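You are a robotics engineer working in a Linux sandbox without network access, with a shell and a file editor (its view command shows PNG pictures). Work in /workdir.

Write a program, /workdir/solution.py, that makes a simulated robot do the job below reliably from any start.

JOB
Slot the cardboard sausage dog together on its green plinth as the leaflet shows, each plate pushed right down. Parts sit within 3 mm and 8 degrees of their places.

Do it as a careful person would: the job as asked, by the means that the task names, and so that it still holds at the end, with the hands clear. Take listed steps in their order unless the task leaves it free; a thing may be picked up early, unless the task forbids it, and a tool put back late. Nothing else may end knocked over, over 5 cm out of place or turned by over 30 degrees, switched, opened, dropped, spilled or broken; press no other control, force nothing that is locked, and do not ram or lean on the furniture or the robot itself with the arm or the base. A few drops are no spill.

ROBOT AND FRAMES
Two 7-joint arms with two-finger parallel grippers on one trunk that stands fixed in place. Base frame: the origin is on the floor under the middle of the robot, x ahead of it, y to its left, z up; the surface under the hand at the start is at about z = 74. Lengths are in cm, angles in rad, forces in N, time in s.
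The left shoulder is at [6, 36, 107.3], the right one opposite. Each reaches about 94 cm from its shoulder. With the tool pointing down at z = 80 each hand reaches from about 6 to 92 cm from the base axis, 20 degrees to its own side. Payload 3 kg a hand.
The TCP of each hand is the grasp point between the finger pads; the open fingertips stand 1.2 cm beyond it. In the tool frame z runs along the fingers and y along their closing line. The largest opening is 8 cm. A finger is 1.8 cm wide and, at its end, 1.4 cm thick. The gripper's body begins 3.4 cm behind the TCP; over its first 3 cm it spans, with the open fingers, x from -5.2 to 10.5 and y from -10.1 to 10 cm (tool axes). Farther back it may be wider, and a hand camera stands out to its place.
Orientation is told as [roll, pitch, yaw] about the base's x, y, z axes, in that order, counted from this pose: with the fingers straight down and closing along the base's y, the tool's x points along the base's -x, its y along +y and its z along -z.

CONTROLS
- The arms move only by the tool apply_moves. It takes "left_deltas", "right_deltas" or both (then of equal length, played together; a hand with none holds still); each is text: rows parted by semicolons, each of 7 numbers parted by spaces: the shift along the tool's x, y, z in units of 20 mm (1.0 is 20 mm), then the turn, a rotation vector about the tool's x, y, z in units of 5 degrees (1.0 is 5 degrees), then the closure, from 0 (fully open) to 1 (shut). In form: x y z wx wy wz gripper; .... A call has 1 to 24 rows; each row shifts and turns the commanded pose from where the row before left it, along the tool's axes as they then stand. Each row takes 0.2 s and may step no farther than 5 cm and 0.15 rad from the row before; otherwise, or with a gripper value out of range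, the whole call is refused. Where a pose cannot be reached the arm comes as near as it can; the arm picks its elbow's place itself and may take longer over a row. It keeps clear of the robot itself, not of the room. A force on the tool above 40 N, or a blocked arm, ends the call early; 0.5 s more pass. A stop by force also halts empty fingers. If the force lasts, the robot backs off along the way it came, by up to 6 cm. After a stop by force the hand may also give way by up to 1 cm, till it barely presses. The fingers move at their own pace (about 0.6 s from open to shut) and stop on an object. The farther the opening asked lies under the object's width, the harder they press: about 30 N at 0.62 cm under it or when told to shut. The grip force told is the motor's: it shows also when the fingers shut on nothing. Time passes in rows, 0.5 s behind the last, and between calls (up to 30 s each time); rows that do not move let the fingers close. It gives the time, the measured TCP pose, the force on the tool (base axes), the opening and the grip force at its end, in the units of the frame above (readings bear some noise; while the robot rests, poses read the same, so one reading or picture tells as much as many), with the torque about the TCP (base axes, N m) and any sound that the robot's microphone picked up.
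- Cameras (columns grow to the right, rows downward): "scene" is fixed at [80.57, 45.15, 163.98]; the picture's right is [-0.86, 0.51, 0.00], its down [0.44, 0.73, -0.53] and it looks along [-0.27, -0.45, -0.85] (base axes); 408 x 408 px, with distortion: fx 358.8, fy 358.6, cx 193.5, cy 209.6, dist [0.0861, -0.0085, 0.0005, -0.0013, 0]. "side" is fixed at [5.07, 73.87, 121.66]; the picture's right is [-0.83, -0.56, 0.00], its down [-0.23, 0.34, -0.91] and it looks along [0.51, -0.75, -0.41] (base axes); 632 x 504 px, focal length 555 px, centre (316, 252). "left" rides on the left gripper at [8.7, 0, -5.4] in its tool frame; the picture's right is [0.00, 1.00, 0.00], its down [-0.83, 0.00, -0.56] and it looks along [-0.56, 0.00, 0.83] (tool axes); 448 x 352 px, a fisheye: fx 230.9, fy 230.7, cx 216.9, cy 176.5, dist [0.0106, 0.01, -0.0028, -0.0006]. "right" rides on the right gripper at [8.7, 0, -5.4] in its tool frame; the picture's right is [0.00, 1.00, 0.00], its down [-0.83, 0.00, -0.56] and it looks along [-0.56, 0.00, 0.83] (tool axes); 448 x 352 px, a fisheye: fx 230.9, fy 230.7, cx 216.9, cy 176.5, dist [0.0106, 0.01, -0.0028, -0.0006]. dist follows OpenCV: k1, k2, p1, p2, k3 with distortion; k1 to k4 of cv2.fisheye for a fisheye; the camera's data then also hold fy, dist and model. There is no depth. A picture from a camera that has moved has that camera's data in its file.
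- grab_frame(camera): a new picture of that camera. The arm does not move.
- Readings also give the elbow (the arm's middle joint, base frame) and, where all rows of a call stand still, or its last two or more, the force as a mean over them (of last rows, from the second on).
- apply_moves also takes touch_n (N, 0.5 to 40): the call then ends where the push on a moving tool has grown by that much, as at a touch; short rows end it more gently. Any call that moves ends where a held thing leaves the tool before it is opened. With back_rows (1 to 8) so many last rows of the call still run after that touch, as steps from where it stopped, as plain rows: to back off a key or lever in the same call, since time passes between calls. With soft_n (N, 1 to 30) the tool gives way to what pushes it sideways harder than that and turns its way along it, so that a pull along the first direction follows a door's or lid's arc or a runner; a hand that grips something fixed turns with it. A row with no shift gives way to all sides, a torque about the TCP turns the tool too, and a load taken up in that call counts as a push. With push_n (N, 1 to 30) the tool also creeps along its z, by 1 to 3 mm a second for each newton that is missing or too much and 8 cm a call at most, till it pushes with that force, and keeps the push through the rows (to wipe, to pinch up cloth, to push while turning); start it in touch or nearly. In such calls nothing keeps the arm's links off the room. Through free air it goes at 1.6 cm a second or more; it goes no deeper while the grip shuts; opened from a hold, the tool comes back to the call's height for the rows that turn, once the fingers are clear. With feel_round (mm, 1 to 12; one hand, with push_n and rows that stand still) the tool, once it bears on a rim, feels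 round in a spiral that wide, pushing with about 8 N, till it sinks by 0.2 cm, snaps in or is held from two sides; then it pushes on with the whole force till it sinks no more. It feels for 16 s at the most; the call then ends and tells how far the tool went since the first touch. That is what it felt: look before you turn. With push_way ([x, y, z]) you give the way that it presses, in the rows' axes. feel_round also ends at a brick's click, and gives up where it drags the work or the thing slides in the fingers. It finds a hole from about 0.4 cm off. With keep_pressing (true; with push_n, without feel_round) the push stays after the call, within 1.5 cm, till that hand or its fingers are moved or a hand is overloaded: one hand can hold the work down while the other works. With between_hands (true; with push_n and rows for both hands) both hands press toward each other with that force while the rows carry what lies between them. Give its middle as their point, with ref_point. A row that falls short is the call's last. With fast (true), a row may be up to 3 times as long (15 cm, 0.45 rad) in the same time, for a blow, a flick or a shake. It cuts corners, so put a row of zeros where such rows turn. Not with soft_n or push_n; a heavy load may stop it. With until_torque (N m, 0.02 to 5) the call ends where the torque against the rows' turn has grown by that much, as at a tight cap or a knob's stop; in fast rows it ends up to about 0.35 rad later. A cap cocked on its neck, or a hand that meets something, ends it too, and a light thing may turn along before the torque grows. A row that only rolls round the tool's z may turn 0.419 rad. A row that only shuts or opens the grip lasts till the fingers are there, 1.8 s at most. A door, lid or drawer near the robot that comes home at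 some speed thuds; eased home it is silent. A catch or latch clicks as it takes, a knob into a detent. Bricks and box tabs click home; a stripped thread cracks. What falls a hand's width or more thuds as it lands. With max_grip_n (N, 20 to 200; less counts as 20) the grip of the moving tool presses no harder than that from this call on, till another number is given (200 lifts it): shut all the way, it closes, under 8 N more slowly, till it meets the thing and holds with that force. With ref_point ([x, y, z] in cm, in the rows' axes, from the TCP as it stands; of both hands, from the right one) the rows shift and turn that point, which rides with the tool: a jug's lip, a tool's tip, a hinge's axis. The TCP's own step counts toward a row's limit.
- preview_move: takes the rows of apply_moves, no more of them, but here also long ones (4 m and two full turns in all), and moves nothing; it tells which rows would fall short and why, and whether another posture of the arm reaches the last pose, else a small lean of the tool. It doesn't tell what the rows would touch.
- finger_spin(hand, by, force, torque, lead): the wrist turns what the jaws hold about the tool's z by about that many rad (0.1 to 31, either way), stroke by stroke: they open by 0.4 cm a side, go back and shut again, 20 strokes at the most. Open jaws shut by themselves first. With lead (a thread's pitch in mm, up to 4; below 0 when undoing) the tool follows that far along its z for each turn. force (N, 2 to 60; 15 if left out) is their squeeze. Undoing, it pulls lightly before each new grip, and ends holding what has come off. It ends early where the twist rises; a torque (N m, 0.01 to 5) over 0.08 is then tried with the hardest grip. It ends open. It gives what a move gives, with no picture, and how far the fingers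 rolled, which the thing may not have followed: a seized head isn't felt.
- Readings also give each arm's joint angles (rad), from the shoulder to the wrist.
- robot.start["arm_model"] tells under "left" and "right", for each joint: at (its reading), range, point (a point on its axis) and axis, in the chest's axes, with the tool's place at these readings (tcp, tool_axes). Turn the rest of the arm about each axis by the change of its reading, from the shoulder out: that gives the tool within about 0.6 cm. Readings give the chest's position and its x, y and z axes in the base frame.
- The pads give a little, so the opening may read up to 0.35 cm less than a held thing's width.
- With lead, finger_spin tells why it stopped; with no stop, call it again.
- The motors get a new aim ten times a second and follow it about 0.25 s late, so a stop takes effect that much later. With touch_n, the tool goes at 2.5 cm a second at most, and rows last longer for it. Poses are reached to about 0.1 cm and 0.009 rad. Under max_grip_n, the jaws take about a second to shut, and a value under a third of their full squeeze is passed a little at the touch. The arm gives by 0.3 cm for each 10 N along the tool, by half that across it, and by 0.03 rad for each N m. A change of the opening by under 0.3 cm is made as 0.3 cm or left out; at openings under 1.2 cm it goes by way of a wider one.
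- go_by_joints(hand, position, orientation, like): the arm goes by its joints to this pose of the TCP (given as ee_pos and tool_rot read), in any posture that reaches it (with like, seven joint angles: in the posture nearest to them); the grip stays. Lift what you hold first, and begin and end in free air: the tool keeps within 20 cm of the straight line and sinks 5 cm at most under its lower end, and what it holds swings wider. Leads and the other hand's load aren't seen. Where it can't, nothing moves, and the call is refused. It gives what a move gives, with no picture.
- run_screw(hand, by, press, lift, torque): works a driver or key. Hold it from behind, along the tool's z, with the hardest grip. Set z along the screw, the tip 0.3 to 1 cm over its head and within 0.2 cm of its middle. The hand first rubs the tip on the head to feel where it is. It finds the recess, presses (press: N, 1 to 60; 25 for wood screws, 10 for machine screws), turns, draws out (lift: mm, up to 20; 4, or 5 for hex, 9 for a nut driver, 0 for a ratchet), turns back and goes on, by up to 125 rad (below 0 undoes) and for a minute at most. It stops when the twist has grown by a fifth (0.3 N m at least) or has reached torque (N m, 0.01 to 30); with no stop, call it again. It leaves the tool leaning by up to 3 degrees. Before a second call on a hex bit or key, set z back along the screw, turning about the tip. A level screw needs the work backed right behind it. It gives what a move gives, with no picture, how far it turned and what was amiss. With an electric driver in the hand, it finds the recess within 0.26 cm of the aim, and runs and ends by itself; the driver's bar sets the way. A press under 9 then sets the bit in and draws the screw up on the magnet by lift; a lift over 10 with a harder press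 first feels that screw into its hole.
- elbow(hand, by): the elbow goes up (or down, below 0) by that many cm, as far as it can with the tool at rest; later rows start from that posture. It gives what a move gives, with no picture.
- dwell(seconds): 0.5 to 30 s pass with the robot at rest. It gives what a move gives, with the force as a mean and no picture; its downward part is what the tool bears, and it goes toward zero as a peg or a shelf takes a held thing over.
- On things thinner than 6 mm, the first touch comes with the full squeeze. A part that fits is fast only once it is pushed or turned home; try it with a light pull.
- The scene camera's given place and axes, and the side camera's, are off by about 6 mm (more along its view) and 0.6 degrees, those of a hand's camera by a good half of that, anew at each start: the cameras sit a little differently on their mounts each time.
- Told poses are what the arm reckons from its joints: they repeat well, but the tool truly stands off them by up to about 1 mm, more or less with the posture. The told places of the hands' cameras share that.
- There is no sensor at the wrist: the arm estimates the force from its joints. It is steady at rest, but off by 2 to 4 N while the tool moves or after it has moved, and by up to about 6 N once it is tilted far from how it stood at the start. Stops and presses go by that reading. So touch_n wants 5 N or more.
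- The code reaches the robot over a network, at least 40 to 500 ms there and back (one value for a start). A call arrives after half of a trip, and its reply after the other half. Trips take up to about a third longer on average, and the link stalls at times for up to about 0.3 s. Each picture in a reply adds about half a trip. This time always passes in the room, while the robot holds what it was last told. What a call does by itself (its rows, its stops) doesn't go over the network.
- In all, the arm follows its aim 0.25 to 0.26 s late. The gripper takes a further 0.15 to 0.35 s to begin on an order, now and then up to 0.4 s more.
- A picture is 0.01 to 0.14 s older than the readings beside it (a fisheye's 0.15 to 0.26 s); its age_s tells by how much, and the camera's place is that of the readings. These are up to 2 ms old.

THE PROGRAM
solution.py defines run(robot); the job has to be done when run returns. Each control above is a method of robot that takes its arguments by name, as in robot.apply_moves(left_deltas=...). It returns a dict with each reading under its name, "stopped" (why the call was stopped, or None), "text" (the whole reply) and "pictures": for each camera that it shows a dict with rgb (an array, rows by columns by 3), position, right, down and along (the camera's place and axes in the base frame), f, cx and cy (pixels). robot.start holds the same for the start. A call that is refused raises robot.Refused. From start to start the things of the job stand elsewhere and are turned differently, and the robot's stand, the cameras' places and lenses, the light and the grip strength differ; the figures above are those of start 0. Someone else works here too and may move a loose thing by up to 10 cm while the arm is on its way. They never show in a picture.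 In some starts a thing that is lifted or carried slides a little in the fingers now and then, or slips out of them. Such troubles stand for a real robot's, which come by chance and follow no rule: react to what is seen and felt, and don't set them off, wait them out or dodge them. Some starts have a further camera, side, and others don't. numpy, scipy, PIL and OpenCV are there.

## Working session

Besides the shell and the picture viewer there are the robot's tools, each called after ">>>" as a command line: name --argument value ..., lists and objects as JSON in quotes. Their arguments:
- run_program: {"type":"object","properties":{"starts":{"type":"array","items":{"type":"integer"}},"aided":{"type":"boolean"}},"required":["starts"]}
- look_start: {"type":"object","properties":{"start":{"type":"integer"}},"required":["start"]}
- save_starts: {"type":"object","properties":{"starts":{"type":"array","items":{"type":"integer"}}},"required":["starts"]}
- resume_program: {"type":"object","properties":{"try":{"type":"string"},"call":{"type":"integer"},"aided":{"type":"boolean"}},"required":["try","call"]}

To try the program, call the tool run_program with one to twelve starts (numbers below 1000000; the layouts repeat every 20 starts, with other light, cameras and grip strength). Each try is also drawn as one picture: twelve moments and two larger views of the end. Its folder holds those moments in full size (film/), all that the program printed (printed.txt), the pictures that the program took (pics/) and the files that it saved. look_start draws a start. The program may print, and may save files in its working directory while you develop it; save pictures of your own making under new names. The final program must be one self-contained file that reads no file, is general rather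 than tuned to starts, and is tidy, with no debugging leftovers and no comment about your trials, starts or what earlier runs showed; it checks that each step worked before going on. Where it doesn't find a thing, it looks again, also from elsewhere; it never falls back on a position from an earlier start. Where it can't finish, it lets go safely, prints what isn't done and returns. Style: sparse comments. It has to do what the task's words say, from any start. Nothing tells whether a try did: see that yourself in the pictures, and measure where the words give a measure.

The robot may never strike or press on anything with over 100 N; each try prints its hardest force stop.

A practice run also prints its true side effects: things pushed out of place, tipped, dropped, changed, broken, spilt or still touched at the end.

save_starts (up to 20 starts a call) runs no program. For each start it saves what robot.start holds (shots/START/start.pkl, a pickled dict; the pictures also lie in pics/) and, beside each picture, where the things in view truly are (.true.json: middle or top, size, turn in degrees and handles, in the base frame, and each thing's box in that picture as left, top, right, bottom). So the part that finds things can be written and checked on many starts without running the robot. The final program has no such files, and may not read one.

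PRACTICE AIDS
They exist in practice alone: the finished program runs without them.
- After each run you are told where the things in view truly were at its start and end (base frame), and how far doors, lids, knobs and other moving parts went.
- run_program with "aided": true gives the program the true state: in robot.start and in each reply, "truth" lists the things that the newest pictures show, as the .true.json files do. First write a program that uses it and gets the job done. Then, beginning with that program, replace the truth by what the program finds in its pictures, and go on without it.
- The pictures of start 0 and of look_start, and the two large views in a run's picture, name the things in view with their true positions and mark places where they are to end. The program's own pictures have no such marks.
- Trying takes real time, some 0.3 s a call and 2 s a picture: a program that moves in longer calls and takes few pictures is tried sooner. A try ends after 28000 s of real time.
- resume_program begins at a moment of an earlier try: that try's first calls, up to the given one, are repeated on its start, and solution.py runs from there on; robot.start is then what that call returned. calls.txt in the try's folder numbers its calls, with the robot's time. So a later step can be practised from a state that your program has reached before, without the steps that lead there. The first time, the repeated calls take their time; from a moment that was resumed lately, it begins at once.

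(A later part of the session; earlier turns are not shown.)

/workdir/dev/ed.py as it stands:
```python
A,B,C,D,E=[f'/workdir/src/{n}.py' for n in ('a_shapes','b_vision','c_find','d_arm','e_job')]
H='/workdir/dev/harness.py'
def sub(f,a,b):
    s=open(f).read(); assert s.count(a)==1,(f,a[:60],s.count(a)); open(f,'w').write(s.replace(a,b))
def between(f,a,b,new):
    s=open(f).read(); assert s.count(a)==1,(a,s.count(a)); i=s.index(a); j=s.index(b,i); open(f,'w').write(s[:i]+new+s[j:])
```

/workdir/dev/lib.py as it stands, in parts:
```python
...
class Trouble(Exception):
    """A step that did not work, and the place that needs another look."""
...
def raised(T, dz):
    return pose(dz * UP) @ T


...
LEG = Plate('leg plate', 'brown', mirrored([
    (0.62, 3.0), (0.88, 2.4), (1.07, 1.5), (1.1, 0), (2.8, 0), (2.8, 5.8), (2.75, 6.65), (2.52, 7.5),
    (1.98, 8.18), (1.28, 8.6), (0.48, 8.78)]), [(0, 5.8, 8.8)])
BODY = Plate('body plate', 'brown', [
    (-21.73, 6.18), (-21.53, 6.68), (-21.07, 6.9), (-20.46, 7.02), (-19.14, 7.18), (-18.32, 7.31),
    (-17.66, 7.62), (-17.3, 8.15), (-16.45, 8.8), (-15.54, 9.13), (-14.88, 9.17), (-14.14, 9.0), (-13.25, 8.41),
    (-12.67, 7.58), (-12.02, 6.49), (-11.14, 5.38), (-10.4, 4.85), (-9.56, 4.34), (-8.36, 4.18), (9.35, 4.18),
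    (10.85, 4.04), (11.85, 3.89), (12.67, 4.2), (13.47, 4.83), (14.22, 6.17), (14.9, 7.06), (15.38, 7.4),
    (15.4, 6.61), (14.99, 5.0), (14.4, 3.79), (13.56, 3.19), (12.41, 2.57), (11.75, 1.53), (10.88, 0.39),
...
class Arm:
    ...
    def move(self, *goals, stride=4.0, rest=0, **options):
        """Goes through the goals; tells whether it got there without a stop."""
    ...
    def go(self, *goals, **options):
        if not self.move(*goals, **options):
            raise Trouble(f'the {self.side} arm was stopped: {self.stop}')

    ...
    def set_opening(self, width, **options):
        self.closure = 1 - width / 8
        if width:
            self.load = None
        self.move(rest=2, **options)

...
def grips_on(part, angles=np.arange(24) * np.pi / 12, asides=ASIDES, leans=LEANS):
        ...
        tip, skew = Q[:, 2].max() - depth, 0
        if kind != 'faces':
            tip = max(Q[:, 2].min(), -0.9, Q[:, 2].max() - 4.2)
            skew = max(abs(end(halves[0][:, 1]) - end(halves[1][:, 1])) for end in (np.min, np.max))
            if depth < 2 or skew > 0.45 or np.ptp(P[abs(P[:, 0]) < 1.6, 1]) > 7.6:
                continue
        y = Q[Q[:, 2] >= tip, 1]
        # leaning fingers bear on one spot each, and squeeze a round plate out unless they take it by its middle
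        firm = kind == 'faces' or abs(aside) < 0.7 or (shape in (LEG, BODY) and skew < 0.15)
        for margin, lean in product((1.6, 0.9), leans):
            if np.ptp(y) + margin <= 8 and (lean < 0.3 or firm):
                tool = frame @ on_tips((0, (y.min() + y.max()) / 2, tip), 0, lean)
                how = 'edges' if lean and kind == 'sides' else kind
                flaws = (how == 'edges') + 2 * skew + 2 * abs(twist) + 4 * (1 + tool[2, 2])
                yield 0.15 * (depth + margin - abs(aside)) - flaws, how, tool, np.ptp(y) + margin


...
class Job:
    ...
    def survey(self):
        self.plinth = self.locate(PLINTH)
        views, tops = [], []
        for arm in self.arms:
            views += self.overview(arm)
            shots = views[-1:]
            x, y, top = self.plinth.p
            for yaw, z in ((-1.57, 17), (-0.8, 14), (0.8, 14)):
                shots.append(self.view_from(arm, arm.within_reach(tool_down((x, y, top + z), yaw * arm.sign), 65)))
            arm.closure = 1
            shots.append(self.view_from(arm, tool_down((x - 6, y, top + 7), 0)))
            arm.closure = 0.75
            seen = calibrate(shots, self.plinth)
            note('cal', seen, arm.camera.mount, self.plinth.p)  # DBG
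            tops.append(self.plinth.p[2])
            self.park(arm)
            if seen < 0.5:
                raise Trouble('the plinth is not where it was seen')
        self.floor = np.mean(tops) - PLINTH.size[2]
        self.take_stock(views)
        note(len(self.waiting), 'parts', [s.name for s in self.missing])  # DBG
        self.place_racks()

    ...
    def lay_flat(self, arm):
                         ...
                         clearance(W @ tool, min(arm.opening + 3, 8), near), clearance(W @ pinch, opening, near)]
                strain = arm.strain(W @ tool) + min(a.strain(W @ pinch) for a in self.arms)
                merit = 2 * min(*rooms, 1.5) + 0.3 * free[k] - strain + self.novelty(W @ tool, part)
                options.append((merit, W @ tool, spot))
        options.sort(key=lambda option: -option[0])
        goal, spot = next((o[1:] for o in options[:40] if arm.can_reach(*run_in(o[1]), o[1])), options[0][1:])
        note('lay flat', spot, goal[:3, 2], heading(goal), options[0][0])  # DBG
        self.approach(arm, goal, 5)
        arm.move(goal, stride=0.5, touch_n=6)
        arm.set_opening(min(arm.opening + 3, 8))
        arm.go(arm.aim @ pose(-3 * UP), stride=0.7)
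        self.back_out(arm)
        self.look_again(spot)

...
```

```bash
cd /workdir; grep " cal 0\.[5678]" runs/0[234]*/log.txt; PYTHONPATH=dev python3 - <<'E'
from ed import *
sub(E,"""            if seen < 0.5:
                raise Trouble('the plinth is not where it was seen')
""","""            if seen < 0.5:
                arm.camera.mount = np.zeros(6)
                raise Trouble('the plinth is not where it was seen')
""")
sub(E,"firm = kind == 'faces' or abs(aside) < 0.7 or (shape in (LEG, BODY) and skew < 0.15)","firm = kind == 'faces' or not aside or (shape in (LEG, BODY) and skew < 0.15)")
sub(E,"""        arm.move(goal, stride=0.5, touch_n=6)
        arm.set_opening(min(arm.opening + 3, 8))
""","""        if not arm.move(goal, stride=0.5, touch_n=6):
            arm.go(raised(arm.aim, 0.15))
        arm.set_opening(min(arm.opening + 3, 8))
""")
E
sed -n '/^class View/,$p' src/b_vision.py | head -150
```

```text
runs/026_start113/log.txt:[18 20s] cal 0.86 [ 0.22 -0.1  -0.34  0.   -0.01  0.  ] [69.76  9.3  76.04]
runs/040_start313/log.txt:[18 21s] cal 0.89 [ 0.05  0.53  0.83  0.   -0.    0.01] [69.79  9.24 75.9 ]
runs/044_start513/log.txt:[18 24s] cal 0.68 [ 0.09 -0.   -0.37  0.01 -0.   -0.01] [69.76  9.22 75.96]
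runs/046_start414/log.txt:[94 124s] cal 0.83 [-0.04  0.07 -0.54  0.01 -0.01  0.  ] [67.45  8.55 75.99]
class View:
    def __init__(self, picture, camera, tool, opening):
        self.picture, self.camera, self.tool, self.opening = picture, camera, tool, opening
        self.rgb = np.asarray(picture['rgb'], np.float32)
        self.told_eye = carry(tool, camera.place)
        self.told_axes = np.array([picture[k] for k in ('right', 'down', 'along')], float)
        self.colours = log_colour(cv2.GaussianBlur(self.rgb, (0, 0), 0.7))
        self.maps = {}
        c = self.colours
        mat = c[(c[..., 0] < -0.03) & (c[..., 1] > 0) & (c[..., 1] < 0.3) & (c[..., 2] > 3.9)]
        self.mat = np.median(mat, 0) if len(mat) > 4000 else camera.mat
        if self.mat is None:
            self.mat = np.array([-0.08, 0.06, np.median(c[..., 2])])
        if camera.mat is None and len(mat) > 4000:
            camera.mat = self.mat
        self.clear = self.clear_of_hand()

    @property
    def eye(self):
        return self.told_eye + self.camera.mount[:3] @ self.told_axes

    @property
    def axes(self):
        return Rotation.from_rotvec(self.camera.mount[3:]).as_matrix() @ self.told_axes

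    def project(self, P):
        q = (P - self.eye) @ self.axes.T
        pic, k = self.picture, self.picture['dist']
        r = np.hypot(q[..., 0], q[..., 1]) + 1e-9
        a = np.minimum(np.arctan2(r, q[..., 2]), 1.5)
        a2 = a * a
        s = a * (1 + a2 * (k[0] + a2 * (k[1] + a2 * (k[2] + a2 * k[3])))) / r
        return np.stack([pic['f'] * q[..., 0] * s + pic['cx'], pic['fy'] * q[..., 1] * s + pic['cy']], -1)

    def clear_of_hand(self):
        h, w = self.rgb.shape[:2]
        clear = np.zeros((h, w), np.float32)
        cv2.circle(clear, (w // 2, h // 2), int(0.53 * w), 1, -1)
        clear[:4] = clear[-24:] = clear[:, :4] = clear[:, -4:] = 0
        bar = self.project(carry(self.tool, grid([3.2], np.arange(-12, 13), -3.4)))
        cv2.fillPoly(clear, [np.vstack([bar, (w, h), (0, h)]).round().astype(np.int32)], 0)
        for side in (1, -1):
            for stations in (((1.35, -0.06, 1.6), (-1.1, -0.06, 1.9)), ((-0.6, 0.5, 1.9), (-3.6, 0.8, 3.4))):
                corners = [(x, side * (self.opening / 2 + y), z)
                           for z, *ys in stations for y in ys for x in (-1.15, 1.15)]
                hull = cv2.convexHull(self.project(carry(self.tool, corners)).round().astype(np.int32))
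                cv2.fillConvexPoly(clear, hull, 0)
        return clear

    def clear_of(self, plates):
        clear = self.clear.copy()
        for part, z in product(plates, (-0.25, 0, 0.25)):
            ring = self.project(part.hull + z * part.T[:3, 2]).round().astype(np.int32)
            cv2.fillPoly(clear, [ring], 0)
            cv2.polylines(clear, [ring], True, 0, 2)
        return clear

    def over_table(self, mat):
        """Which pixels do not look past the table's front edge, where the floor is as dark as some plates."""
        pic, (y, x) = self.picture, np.indices(self.clear.shape)
        x, y = (x - pic['cx']) / pic['f'], (y - pic['cy']) / pic['fy']
        a, eye = np.hypot(x, y), carry(inv(mat), self.eye)
        rays = np.stack([x * np.sinc(a / np.pi), y * np.sinc(a / np.pi), np.cos(a)], -1) @ self.axes @ mat[:3, :3]
        return rays @ (eye[2], 0, -22 - eye[0]) > 0

    def like(self, colour):
        if colour not in self.maps:
            mean, spread = COLOURS[colour]
            d2 = np.sum(((self.colours - self.mat - mean) / spread) ** 2, -1)
            self.maps[colour] = (1 / (1 + (d2 / 5) ** 2)).astype(np.float32)
        return self.maps[colour]

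    @staticmethod
    def sample(image, uv, how=cv2.INTER_LINEAR):
        points = uv.astype(np.float32).reshape(-1, 2)
        n = len(points)
        points = np.vstack([points, np.zeros((-n % 512 + 512, 2), np.float32)]).reshape(-1, 512, 2)
        out = cv2.remap(image, points, None, how, borderValue=0)
        return out.reshape(-1, *image.shape[2:])[:n].reshape(*uv.shape[:-1], *image.shape[2:])

    def outline(self, part, others=()):
        """The part's silhouette points that should show: in its own frame, in the picture, and their normals."""
        P, T, N = part.shape.edges(carry(inv(part.T), self.eye))
        keep = P[:, 1] > part.sunk if part.sunk else np.ones(len(P), bool)
        P, T, N = P[keep], T[keep], N[keep]
        uv = self.project(carry(part.T, P))
        t = self.project(carry(part.T, P + 0.01 * T)) - uv
        length = np.linalg.norm(t, axis=1) + 1e-9
        n = np.c_[-t[:, 1], t[:, 0]] / length[:, None]
        n *= np.sign(np.sum(n * (self.project(carry(part.T, P + 0.01 * N)) - uv), 1))[:, None]
        keep = (self.sample(self.clear, uv) > 0.99) & (length > 0.015)
        beside = carry(part.T, P + 0.04 * N)
        for other in (part, *(o for o in others if o is not part)):
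            back = inv(other.T)
            keep &= ~other.shape.hides(carry(back, beside), carry(back, self.eye))
        return P[keep], uv[keep], n[keep]

    def find_edges(self, uv, n, reach, colour=None, sign=0):
        """The offset of the best colour step along each normal, and whether there is one."""
        d = np.arange(-reach - 3, reach + 3.01, 0.5)
        line = uv[:, None] + d[None, :, None] * n[:, None]
        t = np.c_[-n[:, 1], n[:, 0]][:, None]
        profile = sum(self.sample(self.rgb, line + k * t, cv2.INTER_CUBIC) for k in (-0.8, 0, 0.8)) / 3
        slope = 2 * gaussian_filter1d(profile, 1.4, axis=1, order=1)
        step = np.linalg.norm(slope, axis=2)
        good = (abs(d) <= reach) & (step > 2.5) & (step >= np.roll(step, 1, 1)) & (step > np.roll(step, -1, 1))
        score = np.sqrt(step) * np.exp(-0.5 * (d / reach) ** 2)
        if sign:
            good &= sign * slope.sum(2) > 0
        if colour:
            like = self.sample(self.like(colour), line)
            inner, outer = np.roll(like, 4, 1), np.roll(like, -4, 1)
            good &= inner > 0.2
            score *= inner * (1.3 - outer)
            if colour in ('plinth', 'wood'):
                good &= (outer < 0.3) | (slope.sum(2) < 0)
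            if colour == 'cream':
                good &= step > 0.06 * profile.mean(2)
        i, rows = np.clip((score * good).argmax(1), 1, len(d) - 2), np.arange(len(uv))
        a, b, c = (step[rows, i + k] for k in (-1, 0, 1))
        return d[i] + 0.25 * (a - c) / np.minimum(a - 2 * b + c, -1e-6), good[rows, i]

    def match(self, part, others, reach):
        """Silhouette points, the picture's edges next to them, their normals, and how many should show."""
        P, uv, n = self.outline(part, others)
        if not len(P):
            return P, uv, n, 0
        offset, ok = self.find_edges(uv, n, reach, part.shape.colour)
        return P[ok], (uv + offset[:, None] * n)[ok], n[ok], len(P)


def misfit(view, T, match):
    P, uv, n, _ = match
    return np.sum((view.project(carry(T, P)) - uv) * n, 1)


def faces(view, part):
    """Whether the view shows the part from the side; edge on, its outline is not to be trusted."""
    eye = carry(inv(part.T), view.eye)
    return abs(eye[2]) > 0.2 * np.linalg.norm(eye)


def match_all(views, parts, others, reach):
    return [(v, p, v.match(p, [*parts, *others], reach)) for v in views for p in parts if faces(v, p)]


def agreement(views, parts, others=()):
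    """The share of the parts' silhouettes that the pictures bear out."""
    matches = match_all(views, parts, others, 2)
    hits = sum(np.sum(abs(misfit(v, p.T, m)) < 1.0) for v, p, m in matches)
```

```bash
cd /workdir && cat dev/clean.sh && dev/clean.sh; wc -l solution.py; ls dev | head -80; diff <(cat dev/clean_041.py) solution.py | head -400
```

```text
#!/bin/bash
cd /workdir; cat src/*.py | grep -v '# DBG' > solution.py; python3 -c "import solution"; python3 -m pyflakes solution.py 2>/dev/null; awk 'length>120{print FILENAME": "FNR" long"}' solution.py; grep -n "note(\|truth\|checkpoint" solution.py; wc -l solution.py
1966 solution.py
1966 solution.py
base0.py
bench.py
cal0.py
cal1.py
cam.py
ck.py
clean.sh
clean_041.py
col.py
cover.py
cover2.py
cover3.py
ed.py
ev.sh
f1.py
f2.py
fallback_027.py
g1.py
geo0.py
harness.py
lg.sh
lib.py
mk.sh
mkr.sh
mount0.pkl
o1.py
o2.py
off.py
pic.py
plan.py
pp.py
res.sh
resn.sh
src_018
src_020
src_026
src_040
src_041
src_044
sum.sh
t_a.py
t_b.py
t_c.py
t_d.py
t_e.py
t_f.py
t_full.py
t_g.py
t_lean.py
t_p2.py
t_p3.py
t_plinth.py
t_survey.py
tr.py
vis0.py
872c872
< LEANS = (0, -0.22, 0.35, 0.55, 0.75)
---
> LEANS = (0, -0.22, 0.35, 0.55, 0.75, 0.92)
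875a876
> TAIL = pose((14, 3.4 + TIP, 0), (np.pi / 2, 0, 0))
895,896c896,898
<     """The tool's pose with its fingertips down at a point, leaning so that the camera rises."""
<     return raised(tool_down(p, yaw), 0.9 * abs(np.sin(lean))) @ pose(turn=(0, lean, 0)) @ pose(-TIP * UP)
---
>     """The tool's pose with the lowest part of its fingertips at a point, leaning so that the camera rises."""
>     tips = pose((np.clip(lean, 0, 0.62), 0, -0.9 * abs(np.sin(lean))), (0, lean, 0))
>     return tool_down(p, yaw) @ tips @ pose(-TIP * UP)
935c937
<             if depth < 2 or skew > 0.55 or np.ptp(P[abs(P[:, 0]) < 1.6, 1]) > 7.6:
---
>             if depth < 2 or skew > 0.45 or np.ptp(P[abs(P[:, 0]) < 1.6, 1]) > 7.6:
937a940,941
>         # leaning fingers bear on one spot each, and squeeze a round plate out unless they take it by its middle
>         firm = kind == 'faces' or not aside or (shape in (LEG, BODY) and skew < 0.15)
939c943
<             if np.ptp(y) + margin <= 8:
---
>             if np.ptp(y) + margin <= 8 and (lean < 0.3 or firm):
1017a1022
>         self.misses = 0
1169a1175
>                 arm.camera.mount = np.zeros(6)
1429c1435,1436
<             return 20 * max(5.7 - self.gap_to_racks(T), 0) + 20 * max(strain - 67, 0) + abs(shift) + 20 * abs(yaw)
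---
>             faults = max(5.7 - self.gap_to_racks(T), 0) + max(strain - 67, 0) + 0.5 * max(abs(shift) - 4.25, 0)
>             return 20 * faults + abs(shift) + 20 * abs(yaw)
1432c1439,1441
<         if self.room_made or self.gap_to_racks(before) > 5.4:
---
>         ahead = carry(inv(self.mat), self.plinth.p)[0]
>         back = np.clip(ahead, 3, 7) - ahead  # to between the holder and the leaflet
>         if self.room_made or (self.gap_to_racks(before) > 5.4 and abs(back) < 1):
1435,1436c1444,1445
<         options = [(turned(shifted(before, (0, shift, 0)), yaw), shift, yaw)
<                    for shift, yaw in product(np.arange(-4.25, 4.3, 0.25), np.radians(np.arange(-24, 25, 4)))]
---
>         options = [(turned(shifted(before, (back, shift, 0)), yaw), shift, yaw)
>                    for shift, yaw in product(np.arange(-11, 11.1, 0.25), np.radians(np.arange(-24, 25, 4)))]
1547a1557
>         self.make_way(arm)
1551c1561
<         if not arm.move(tool @ pose((0 if kind == 'faces' else 0.25) * UP), stride=0.3, touch_n=6):
---
>         if not arm.move(tool @ pose((0 if kind == 'faces' else 0.6) * UP), stride=0.3, touch_n=6):
1570c1580,1581
<         grips = list(grips_on(Part(part.shape, part.laid()), np.arange(12) * np.pi / 6, (0,), LEANS[:2]))
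---
>         tall = points[points[:, 2] > self.floor + 3]
>         grips = list(grips_on(Part(part.shape, part.laid()), np.arange(12) * np.pi / 6, (0,), (0, -0.22, 0.85)))
1583c1594,1595
<                 options.append((max(gains, default=0.06 * length - 3), shift))
---
>                 crowding = np.exp(-np.sum((tall - part.centre - shift)[:, :2] ** 2, 1) / 18).sum()
>                 options.append((max(gains, default=-10 - crowding), shift))
1587c1599
<         """Ways to push a plate along by its edge: the shift, and the poses of the shut fingers."""
---
>         """Ways to move a plate with the shut fingers: the shift, their poses and whether they drag it by its face."""
1597,1600c1609,1615
<             tip = (back - 2.1, 0, P[below, 2].max(initial=self.floor) + 0.1)
<             for lean, k in product(LEANS, (0, 6, 3, 9, 1, 5, 7, 11, 2, 4, 8, 10)):
<                 start = frame @ on_tips(tip, k * np.pi / 6, lean)
<                 path = [shifted(start, t * shift) for t in np.linspace(0, 1 + 1 / length, 6)]
---
>             tips = [(back - 2.1, 0, P[below, 2].max(initial=self.floor) + 0.1)]
>             if part.normal[2] > 0.98 and not aside:
>                 spots = [(k * Q[:, 0].max(), 0, part.centre[2] + THICK / 2 + 0.1) for k in (0, 0.35, 0.7)]
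>                 tips += [p for p in spots if p[2] - self.ground(carry(frame, [p]))[0] < 1]
>             for tip, lean, k in product(tips, LEANS, (0, 6, 3, 9, 1, 5, 7, 11, 2, 4, 8, 10)):
>                 start, drags = frame @ on_tips(tip, k * np.pi / 6, lean), tip is not tips[0]
>                 path = [shifted(start, t * shift) for t in np.linspace(0, 1 + (not drags) / length, 6)]
1603c1618
<                     yield shift, path
---
>                     yield shift, path, drags
1606,1607c1621,1622
<         """Pushes a plate that cannot be gripped to a better place; tells whether there was a way."""
<         for shift, path in self.pushes_on(part):
---
>         """Moves a plate that cannot be gripped to a better place; tells whether there was a way."""
>         for shift, path, drags in self.pushes_on(part):
1612c1627
<                 if arm.can_reach(*run_in(start), *path):
---
>                 if arm.can_reach(*run_in(start), *path, *run_in(path[-1])[::-1]):
1619,1620c1634,1635
<         touched = not arm.move(start @ pose(0.3 * UP), stride=0.3, touch_n=6)
<         rise = arm.p[2] - start[2, 3] + 0.1 if touched else 0
---
>         touched = not arm.move(raised(start, 0.3), raised(start, -0.6), stride=0.3, touch_n=6)
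>         rise = arm.p[2] - start[2, 3] + (-0.25 if drags else 0.1) if touched else 0
1622c1637
<         arm.move(raised(path[-1], rise), stride=0.45, touch_n=8)
---
>         arm.move(raised(path[-1], rise), stride=0.45, touch_n=15 if drags else 8)
1630,1632c1645,1651
<         arm = self.nearest(carry(body.T, (14, 0, 0)))
<         grips = [levelled(body.T) @ pose((14, 3.4 + TIP, 0), (np.pi / 2, 0, 0)) @ flat(0 * UP, a) for a in (0, np.pi)]
<         grip = min(grips, key=lambda G: abs(arm.twist(G)))
---
>         grips = [levelled(body.T) @ TAIL @ flat(0 * UP, a) for a in (0, np.pi)]
> 
>         def effort(option):
>             arm, grip = option
>             return max(arm.stretch(X) + 3 * abs(arm.twist(X)) for X in (grip, T @ inv(plinth.T) @ grip))
> 
>         arm, grip = min(product(self.arms, grips), key=effort)
1647,1650c1666,1667
<         """Slides the dog away from a plate on the table that it hems in; tells whether that gained anything."""
<         plinth = self.plinth
<         rides = self.ground(part.centre[None])[0] == plinth.p[2] and part.hull[:, 2].min() > self.floor + 1
<         if rides or SPINE not in self.dog:
---
>         """Slides the dog away from a plate that it hems in, or turns it for a hand to lean in to one on the plinth."""
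>         if SPINE not in self.dog:
1651a1669,1670
>         plinth, before = self.plinth, self.plinth.T
>         rides = plinth.carries(part.centre) and part.hull[:, 2].min() > self.floor + 1
1653,1654c1672,1675
<         dog = carry(inv(plinth.T), np.vstack([p.skin[::2] for p in moving]))
<         rest = cKDTree(self.obstacles(*moving))
---
>         dog = carry(inv(before), np.vstack([p.skin[::2] for p in moving]))
>         points = self.obstacles(*moving, part if rides else None)
>         rest, (x, y, _) = cKDTree(points), carry(inv(before), part.centre)
>         leaning = on_tips((x, np.copysign(2.5, y), 0), np.copysign(np.pi / 2, y), 0.8)
1658a1680,1682
>         def trouble(tool, opening):
>             return min(arm.strain(tool) for arm in self.arms) + 9 * (clearance(tool, opening, points) < 0.3)
> 
1661c1685
<             return min(gap, 9) - 0.1 * np.linalg.norm(T[:3, 3] - plinth.p)
---
>             return (-trouble(T @ leaning, 6) if rides else min(gap, 9)) - 0.1 * np.linalg.norm((T - before)[:3, 3])
1663,1664c1687,1688
<         ways = [slid(plinth.T, (x, y, 0), yaw, 6)
<                 for x, y, yaw in product((-4, -2, 0, 2, 4), (-4, -2, 0, 2, 4), np.radians(np.arange(-24, 25, 6)))]
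---
>         shifts, yaws = (range(-9, 10, 3), range(-75, 76, 15)) if rides else (range(-4, 5, 2), range(-24, 25, 6))
>         ways = [slid(before, shift, np.radians(yaw), 8) for shift, yaw in product(grid(shifts, shifts), yaws)]
1666c1690,1691
<             if gain(way[-1]) < gain(plinth.T) + 1.5:
---
>             T = way[-1]
>             if gain(T) < gain(before) + 1.5:
1668c1693
<             if max(map(met, way)) <= met(plinth.T) and not met(way[-1]):
---
>             if not met(T) and max(map(met, way)) <= met(before) and trouble(T @ SPINE.place @ TAIL, 2.4) < 5:
1670c1695
<                     self.dog_place = plinth.T
---
>                     self.dog_place = before
1672,1673c1697,1702
<                 self.slide_dog(way[-1])
<                 self.look_again(part.centre)
---
>                 self.slide_dog(T)
>                 if rides:
>                     part.T = plinth.T @ inv(before) @ part.T
>                     self.waiting.append(part)
>                 else:
>                     self.look_again(part.centre)
1727c1756,1757
<         arm.move(goal, stride=0.5, touch_n=6)
---
>         if not arm.move(goal, stride=0.5, touch_n=6):
>             arm.go(raised(arm.aim, 0.15))
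1778c1808
<         if evidence(views, copy, others) > 0.55:
---
>         if confirmed := evidence(views, copy, others) > 0.55:
1783a1814,1817
>         if not grip or self.misses > 1:
>             self.misses = 0
>             if self.step_aside(part) or self.nudge(part):
>                 return True
1785c1819,1821
<             return self.step_aside(part) or self.nudge(part)
---
>             if not confirmed:
>                 self.waiting.remove(part)
>             return False
1786a1823
>         self.misses += 1
1787a1825
>         self.misses = 0
1870a1909,1910
>             if 'other arm' in str(arm.stop):
>                 self.other(arm).move(shifted(self.other(arm).aim, (0, -4 * arm.sign, 4)))
1873c1913
<             if not arm.load and -0.995 < arm.T[2, 2] < -0.5:
---
>             if not arm.load and -0.995 < arm.T[2, 2] < -0.5 and arm.p[2] < self.height_between(arm, arm.p, arm.p):
1913a1954,1956
>         with suppress(Exception):
>             self.step_back()
>         for arm in self.arms[::-1]:
```

```bash
cd /workdir && sed -n 1150,1200p solution.py && sed -n 1735,1966p solution.py; cp solution.py dev/clean_047.py; cp -r src dev/src_047
```

```text
    def locate(self, shape):
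        """Finds the plinth or the holder, from farther and farther around."""
        for x, y, z in ((46, 28, 27.5), (56, 20, 27.5), (50, 16, 34)):
            views = [self.view_from(arm, tool_down((x, arm.sign * y + 4, self.floor + z), 0)) for arm in self.arms]
            board = find_board(views, shape, self.floor + shape.size[2], self.plates)
            if board:
                return board
        raise Trouble(f'the {shape.name} was not found')

    def survey(self):
        self.plinth = self.locate(PLINTH)
        views, tops = [], []
        for arm in self.arms:
            views += self.overview(arm)
            shots = views[-1:]
            x, y, top = self.plinth.p
            for yaw, z in ((-1.57, 17), (-0.8, 14), (0.8, 14)):
                shots.append(self.view_from(arm, arm.within_reach(tool_down((x, y, top + z), yaw * arm.sign), 65)))
            arm.closure = 1
            shots.append(self.view_from(arm, tool_down((x - 6, y, top + 7), 0)))
            arm.closure = 0.75
            seen = calibrate(shots, self.plinth)
            tops.append(self.plinth.p[2])
            self.park(arm)
            if seen < 0.5:
                arm.camera.mount = np.zeros(6)
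                raise Trouble('the plinth is not where it was seen')
        self.floor = np.mean(tops) - PLINTH.size[2]
        self.take_stock(views)
        self.place_racks()

    def place_racks(self):
        """Tells from the plates in them where the racks stand, and the mat between them."""
        poses = [p.T for p in self.waiting if p.shape is not BODY]
        racks = [[T for T in poses if arm.sign * (T[1, 3] - self.plinth.p[1]) > 0] for arm in self.arms]
        if not all(racks):
            raise Trouble('the plates were not found')
        frame = flat((0, 0, self.floor), np.mean([yaw_of(T) for T in poses]) + np.pi / 2)
        for places in racks:
            P = carry(inv(frame), [T[:3, 3] for T in places])
            self.racks.append(Part(RACK, frame @ pose((*(P.min(0) + P.max(0))[:2] / 2, RACK.size[2]))))
        self.mat = shifted(frame, (self.racks[0].p + self.racks[1].p) * (0.5, 0.5, 0))

    def take_stock(self, views):
        """Adds the plates that are still unaccounted for and that the views show standing in grooves."""
        missing = self.missing
        survey = Survey(views, self.floor + LEVELS, {s.colour for s in missing})
        for shape, count in missing.items():
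            if shape is MUZZLE:  # it has nearly the colour of the rack
                places = vacant_places([p for p in self.waiting if p.shape is not BODY])
            else:
            lying = Part(part.shape, about(hull[hull[:, 2].argmin()], fall - tilt) @ tool @ part.held)
            origin = lying.centre
            while clearance(tool, 8, grid(range(-12, 13), range(-12, 13), origin[2] - 0.6), 9) < 0.15:
                origin[2] -= 0.2
            lying.T = shifted(lying.T, origin - lying.centre - 0.5 * UP)
            _, _, pinch, opening = next(grips_on(lying, (0,)))
            for k, yaw in product(np.argsort(-free)[:150], np.arange(12) * np.pi / 6):
                spot = spots[k]
                W = flat(spot + 0.7 * UP, yaw) @ pose(-origin)
                outline = carry(W, lying.hull)
                if np.any(self.ground(0.85 * outline + 0.15 * spot) != spot[2]):
                    continue
                near = points[np.linalg.norm((points - spot)[:, :2], axis=1) < 24]
                rooms = [higher[spot[2]].query(outline[:, :2])[0].min(),
                         clearance(W @ tool, min(arm.opening + 3, 8), near), clearance(W @ pinch, opening, near)]
                strain = arm.strain(W @ tool) + min(a.strain(W @ pinch) for a in self.arms)
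                merit = 2 * min(*rooms, 1.5) + 0.3 * free[k] - strain + self.novelty(W @ tool, part)
                options.append((merit, W @ tool, spot))
        options.sort(key=lambda option: -option[0])
        goal, spot = next((o[1:] for o in options[:40] if arm.can_reach(*run_in(o[1]), o[1])), options[0][1:])
        self.approach(arm, goal, 5)
        if not arm.move(goal, stride=0.5, touch_n=6):
            arm.go(raised(arm.aim, 0.15))
        arm.set_opening(min(arm.opening + 3, 8))
        arm.go(arm.aim @ pose(-3 * UP), stride=0.7)
        self.back_out(arm)
        self.look_again(spot)

    def hand_over(self, giver):
        """Turns a plate that is held by its sides upright, and takes it by its faces with the other hand."""
        taker, part = self.other(giver), giver.load
        self.make_way(giver)
        way = np.array([0.17, -giver.sign * 0.985, 0])
        lying = tool_down((0, 0, 0), 0) @ part.held
        down = tool_down((0, 0, 0), np.arctan2(way[1], way[0]) - np.arctan2(lying[1, 1], lying[0, 1]))
        level = pose(turn=np.pi / 2 * np.cross(way, UP)) @ down
        spot = np.array([46, self.middle, self.floor + 23]) - carry(level @ part.held, part.shape.centre) * (1, 1, 0)
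        self.travel(giver, shifted(down, spot))
        try:
            giver.go(shifted(level, spot), rest=1)
            part.T = levelled(giver.T @ part.held)
            if part.shape is not BODY and part.T[0, 0] > 0:
                part.T = part.T @ FLIP
            grip = grip_of(part.shape, HOLDS[BODY] if part.shape is BODY else (0, 0.37 * part.shape.height))
            goal = shifted(part.T @ grip, -0.08 * way)
            taker.closure = 0.7
            taker.go(raised(taker.aim, goal[2, 3] + 5 - taker.p[2]), raised(goal, 5))
            taker.go(goal, stride=0.6, touch_n=10)
            taker.settle(goal)
            taker.shut_on(part, 0.25, 0.6, max_grip_n=200)
            giver.set_opening(min(giver.opening + 1.6, 8))
            taker.load, part.held = part, inv(grip)
            giver.go(giver.aim @ pose(-3 * UP), stride=1)
        finally:
            aside = tool_down((50, self.middle + taker.sign * 30, taker.p[2] + 3), 0)
            taker.go(raised(taker.aim, 3), aside)
            giver.go(shifted(down, spot))

    def put_right(self, arm):
        """Gets a plate that is held in some other way than it should be out of the hand."""
        part = arm.load
        part.stray = True
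        upright_in_fingers = arm.opening < 0.7 and part.held[2, 1] < -0.93
        (self.shelve if upright_in_fingers else self.lay_flat)(arm)

    def rescue(self, part):
        """Brings a stray plate one step nearer to standing ready; tells whether there was a way."""
        arm, copy = self.nearest(part.centre), Part(part.shape, part.T)
        self.make_way(arm)
        arm.closure = 1
        views = self.views_of(arm, tool_down(part.centre, np.arctan2(part.normal[1], part.normal[0] + 0.1) + np.pi / 2))
        others = [p for p in self.plates if p is not part]
        fit_stray(views, copy, others, (5, 3, 2))
        if confirmed := evidence(views, copy, others) > 0.55:
            part.T = copy.T
        elif self.absent(views, part):
            self.waiting.remove(part)
            raise Trouble(f'the {part.shape.name} is not where it lay', part.centre)
        grip = self.best_grip(part)
        if not grip or self.misses > 1:
            self.misses = 0
            if self.step_aside(part) or self.nudge(part):
                return True
        if not grip:
            if not confirmed:
                self.waiting.remove(part)
            return False
        arm, kind = grip[:2]
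        self.misses += 1
        self.pick_up(part, *grip)
        self.misses = 0
        if self.dog_place is not None:
            self.lay_flat(arm)
            self.step_back()
        elif kind == 'sides':
            self.hand_over(arm)
            self.put_right(self.other(arm))
        else:
            self.put_right(arm)
        return True

    # ------------------------------------------------------------ building

    def fetch(self, seat):
        """Gives the arm that holds a plate for the seat."""
        for _ in range(8):
            parts = [p for p in self.waiting if p.shape is seat.shape]
            shelved = any(not p.stray and not self.side_of(p.p) for p in parts)
            if shelved or not any(self.rescue(p) for p in parts if p.stray):
                break
        parts = [p for p in self.waiting if p.shape is seat.shape and not p.stray]
        if parts or seat in self.dog:
            self.step_back()
        if seat in self.dog:
            return None
        goal = raised(self.target(seat) @ grip_of(seat.shape), 4)
        able = [self.left] if seat in OVERHANGING or seat is SPINE else self.arms
        able = [arm for arm in able if arm.stretch(goal) < Arm.REACH]
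        if not able or not parts:
            raise Trouble(f'no {seat.shape.name} is to be had' if able else 'the dog is out of reach')
        near = min(able, key=lambda a: a.stretch(goal))
        part = max(parts, key=lambda p: (not self.side_of(p.p), near.sign * p.p[1]))
        arm = self.side_of(part.p) or near
        if arm not in able:
            self.take(arm, part)
            self.shelve(arm)
            arm = near
        if seat in OVERHANGING and self.side_of(part.p):
            self.steady()
        self.take(arm, part)
        return arm

    def fill(self, seat):
        arm = self.fetch(seat)
        if not arm:
            return
        self.insert(arm, seat)
        if not self.dog:
            self.make_room(arm, seat)
        part = self.dog[seat] = self.let_go(arm, self.target(seat), resting=not seat.release)
        if not (seat.release and self.push_down(arm, seat)):
            self.make_way(arm)
            if not self.check(self.views_of(arm, part.T @ grip_of(part.shape)), seat):
                del self.dog[seat]
                raise Trouble(f'the {part.shape.name} does not sit in its slot', part.p)

    def inspect(self):
        body, arm = self.dog[SPINE], self.left
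        self.make_way(arm)
        arm.closure = 0
        spots = [tool_down(carry(body.T, (x, 13, 2)), yaw_of(body.T) + np.pi / 2 + yaw)
                 for x, yaw in ((-17, -0.9), (-12, 0.8), (-3, -0.8), (3, 0.8))]
        views = [self.view_from(arm, arm.within_reach(T)) for T in spots]
        copy = Part(BODY, body.T)
        if fit(views, [copy], (0.2, 0.1, 0.2, 0.02, 0.02, 0.005), [p for p in self.plates if p is not body]) < 0.45:
            raise Trouble('the dog is not where it stood', self.plinth.p)
        self.relocate(body, copy.T)
        for seat in SEATS[:2:-1]:
            if not self.check(views, seat):
                top = top_of(self.dog[seat], seat.aside)
                arm = self.left if seat in OVERHANGING else self.nearest(top[:3, 3])
                self.make_way(arm)
                if seat in OVERHANGING:
                    self.steady()
                arm.closure = 1
                self.travel(arm, raised(top, 4))
                if not self.push_down(arm, seat):
                    raise Trouble(f'the {seat.shape.name} does not sit in its slot', self.dog.pop(seat).p)

    def recover(self, trouble):
        self.unsteady()
        for arm in self.arms:
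            if arm.load and not arm.stop:
                arm.move(rest=1)
            if 'other arm' in str(arm.stop):
                self.other(arm).move(shifted(self.other(arm).aim, (0, -4 * arm.sign, 4)))
            if cramped := 'reach' in str(arm.stop):
                arm.move(raised(turned(arm.T, -0.3 * arm.twist(arm.T)), 1))
            if not arm.load and -0.995 < arm.T[2, 2] < -0.5 and arm.p[2] < self.height_between(arm, arm.p, arm.p):
                self.back_out(arm)
            if cramped and not arm.load:
                self.park(arm)
                arm.unwind(0)
        if trouble.place is not None or self.missing:
            self.look_again(trouble.place)
        for arm in self.arms:
            if arm.load:
                self.put_right(arm)

    def build(self):
        """Tells whether the dog is complete."""
        trouble, setbacks = None, []
        while setbacks.count(len(self.dog)) < ATTEMPTS:
            try:
                if self.mat is None:
                    self.survey()
                elif trouble:
                    self.recover(trouble)
                while seat := next((s for s in SEATS if s not in self.dog), None):
                    self.fill(seat)
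                    self.tried.clear()
                self.inspect()
                return True
            except Exception as setback:
                trouble = setback if isinstance(setback, Trouble) else Trouble(repr(setback))
                setbacks.append(len(self.dog))
                print('Setback:', trouble)
        return False

    def withdraw(self):
        """Puts down whatever is still held and clears both hands away."""
        for arm in self.arms[::-1]:
            with suppress(Exception):
                if arm.load:
                    self.put_right(arm)
            with suppress(Exception):
                if arm.load:
                    arm.move(raised(arm.aim, self.floor + 2 - arm.p[2]), stride=0.5, touch_n=6)
                    arm.set_opening(8)
        with suppress(Exception):
            self.step_back()
        for arm in self.arms[::-1]:
            with suppress(Exception):
                self.park(arm)


def run(robot):
    job = Job(robot)
    done = job.build()
    job.withdraw()
    unfilled = ', '.join(seat.shape.name for seat in SEATS if seat not in job.dog)
    print('The dog is complete.' if done else f'Not done: {unfilled or "the final check"}.')
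```

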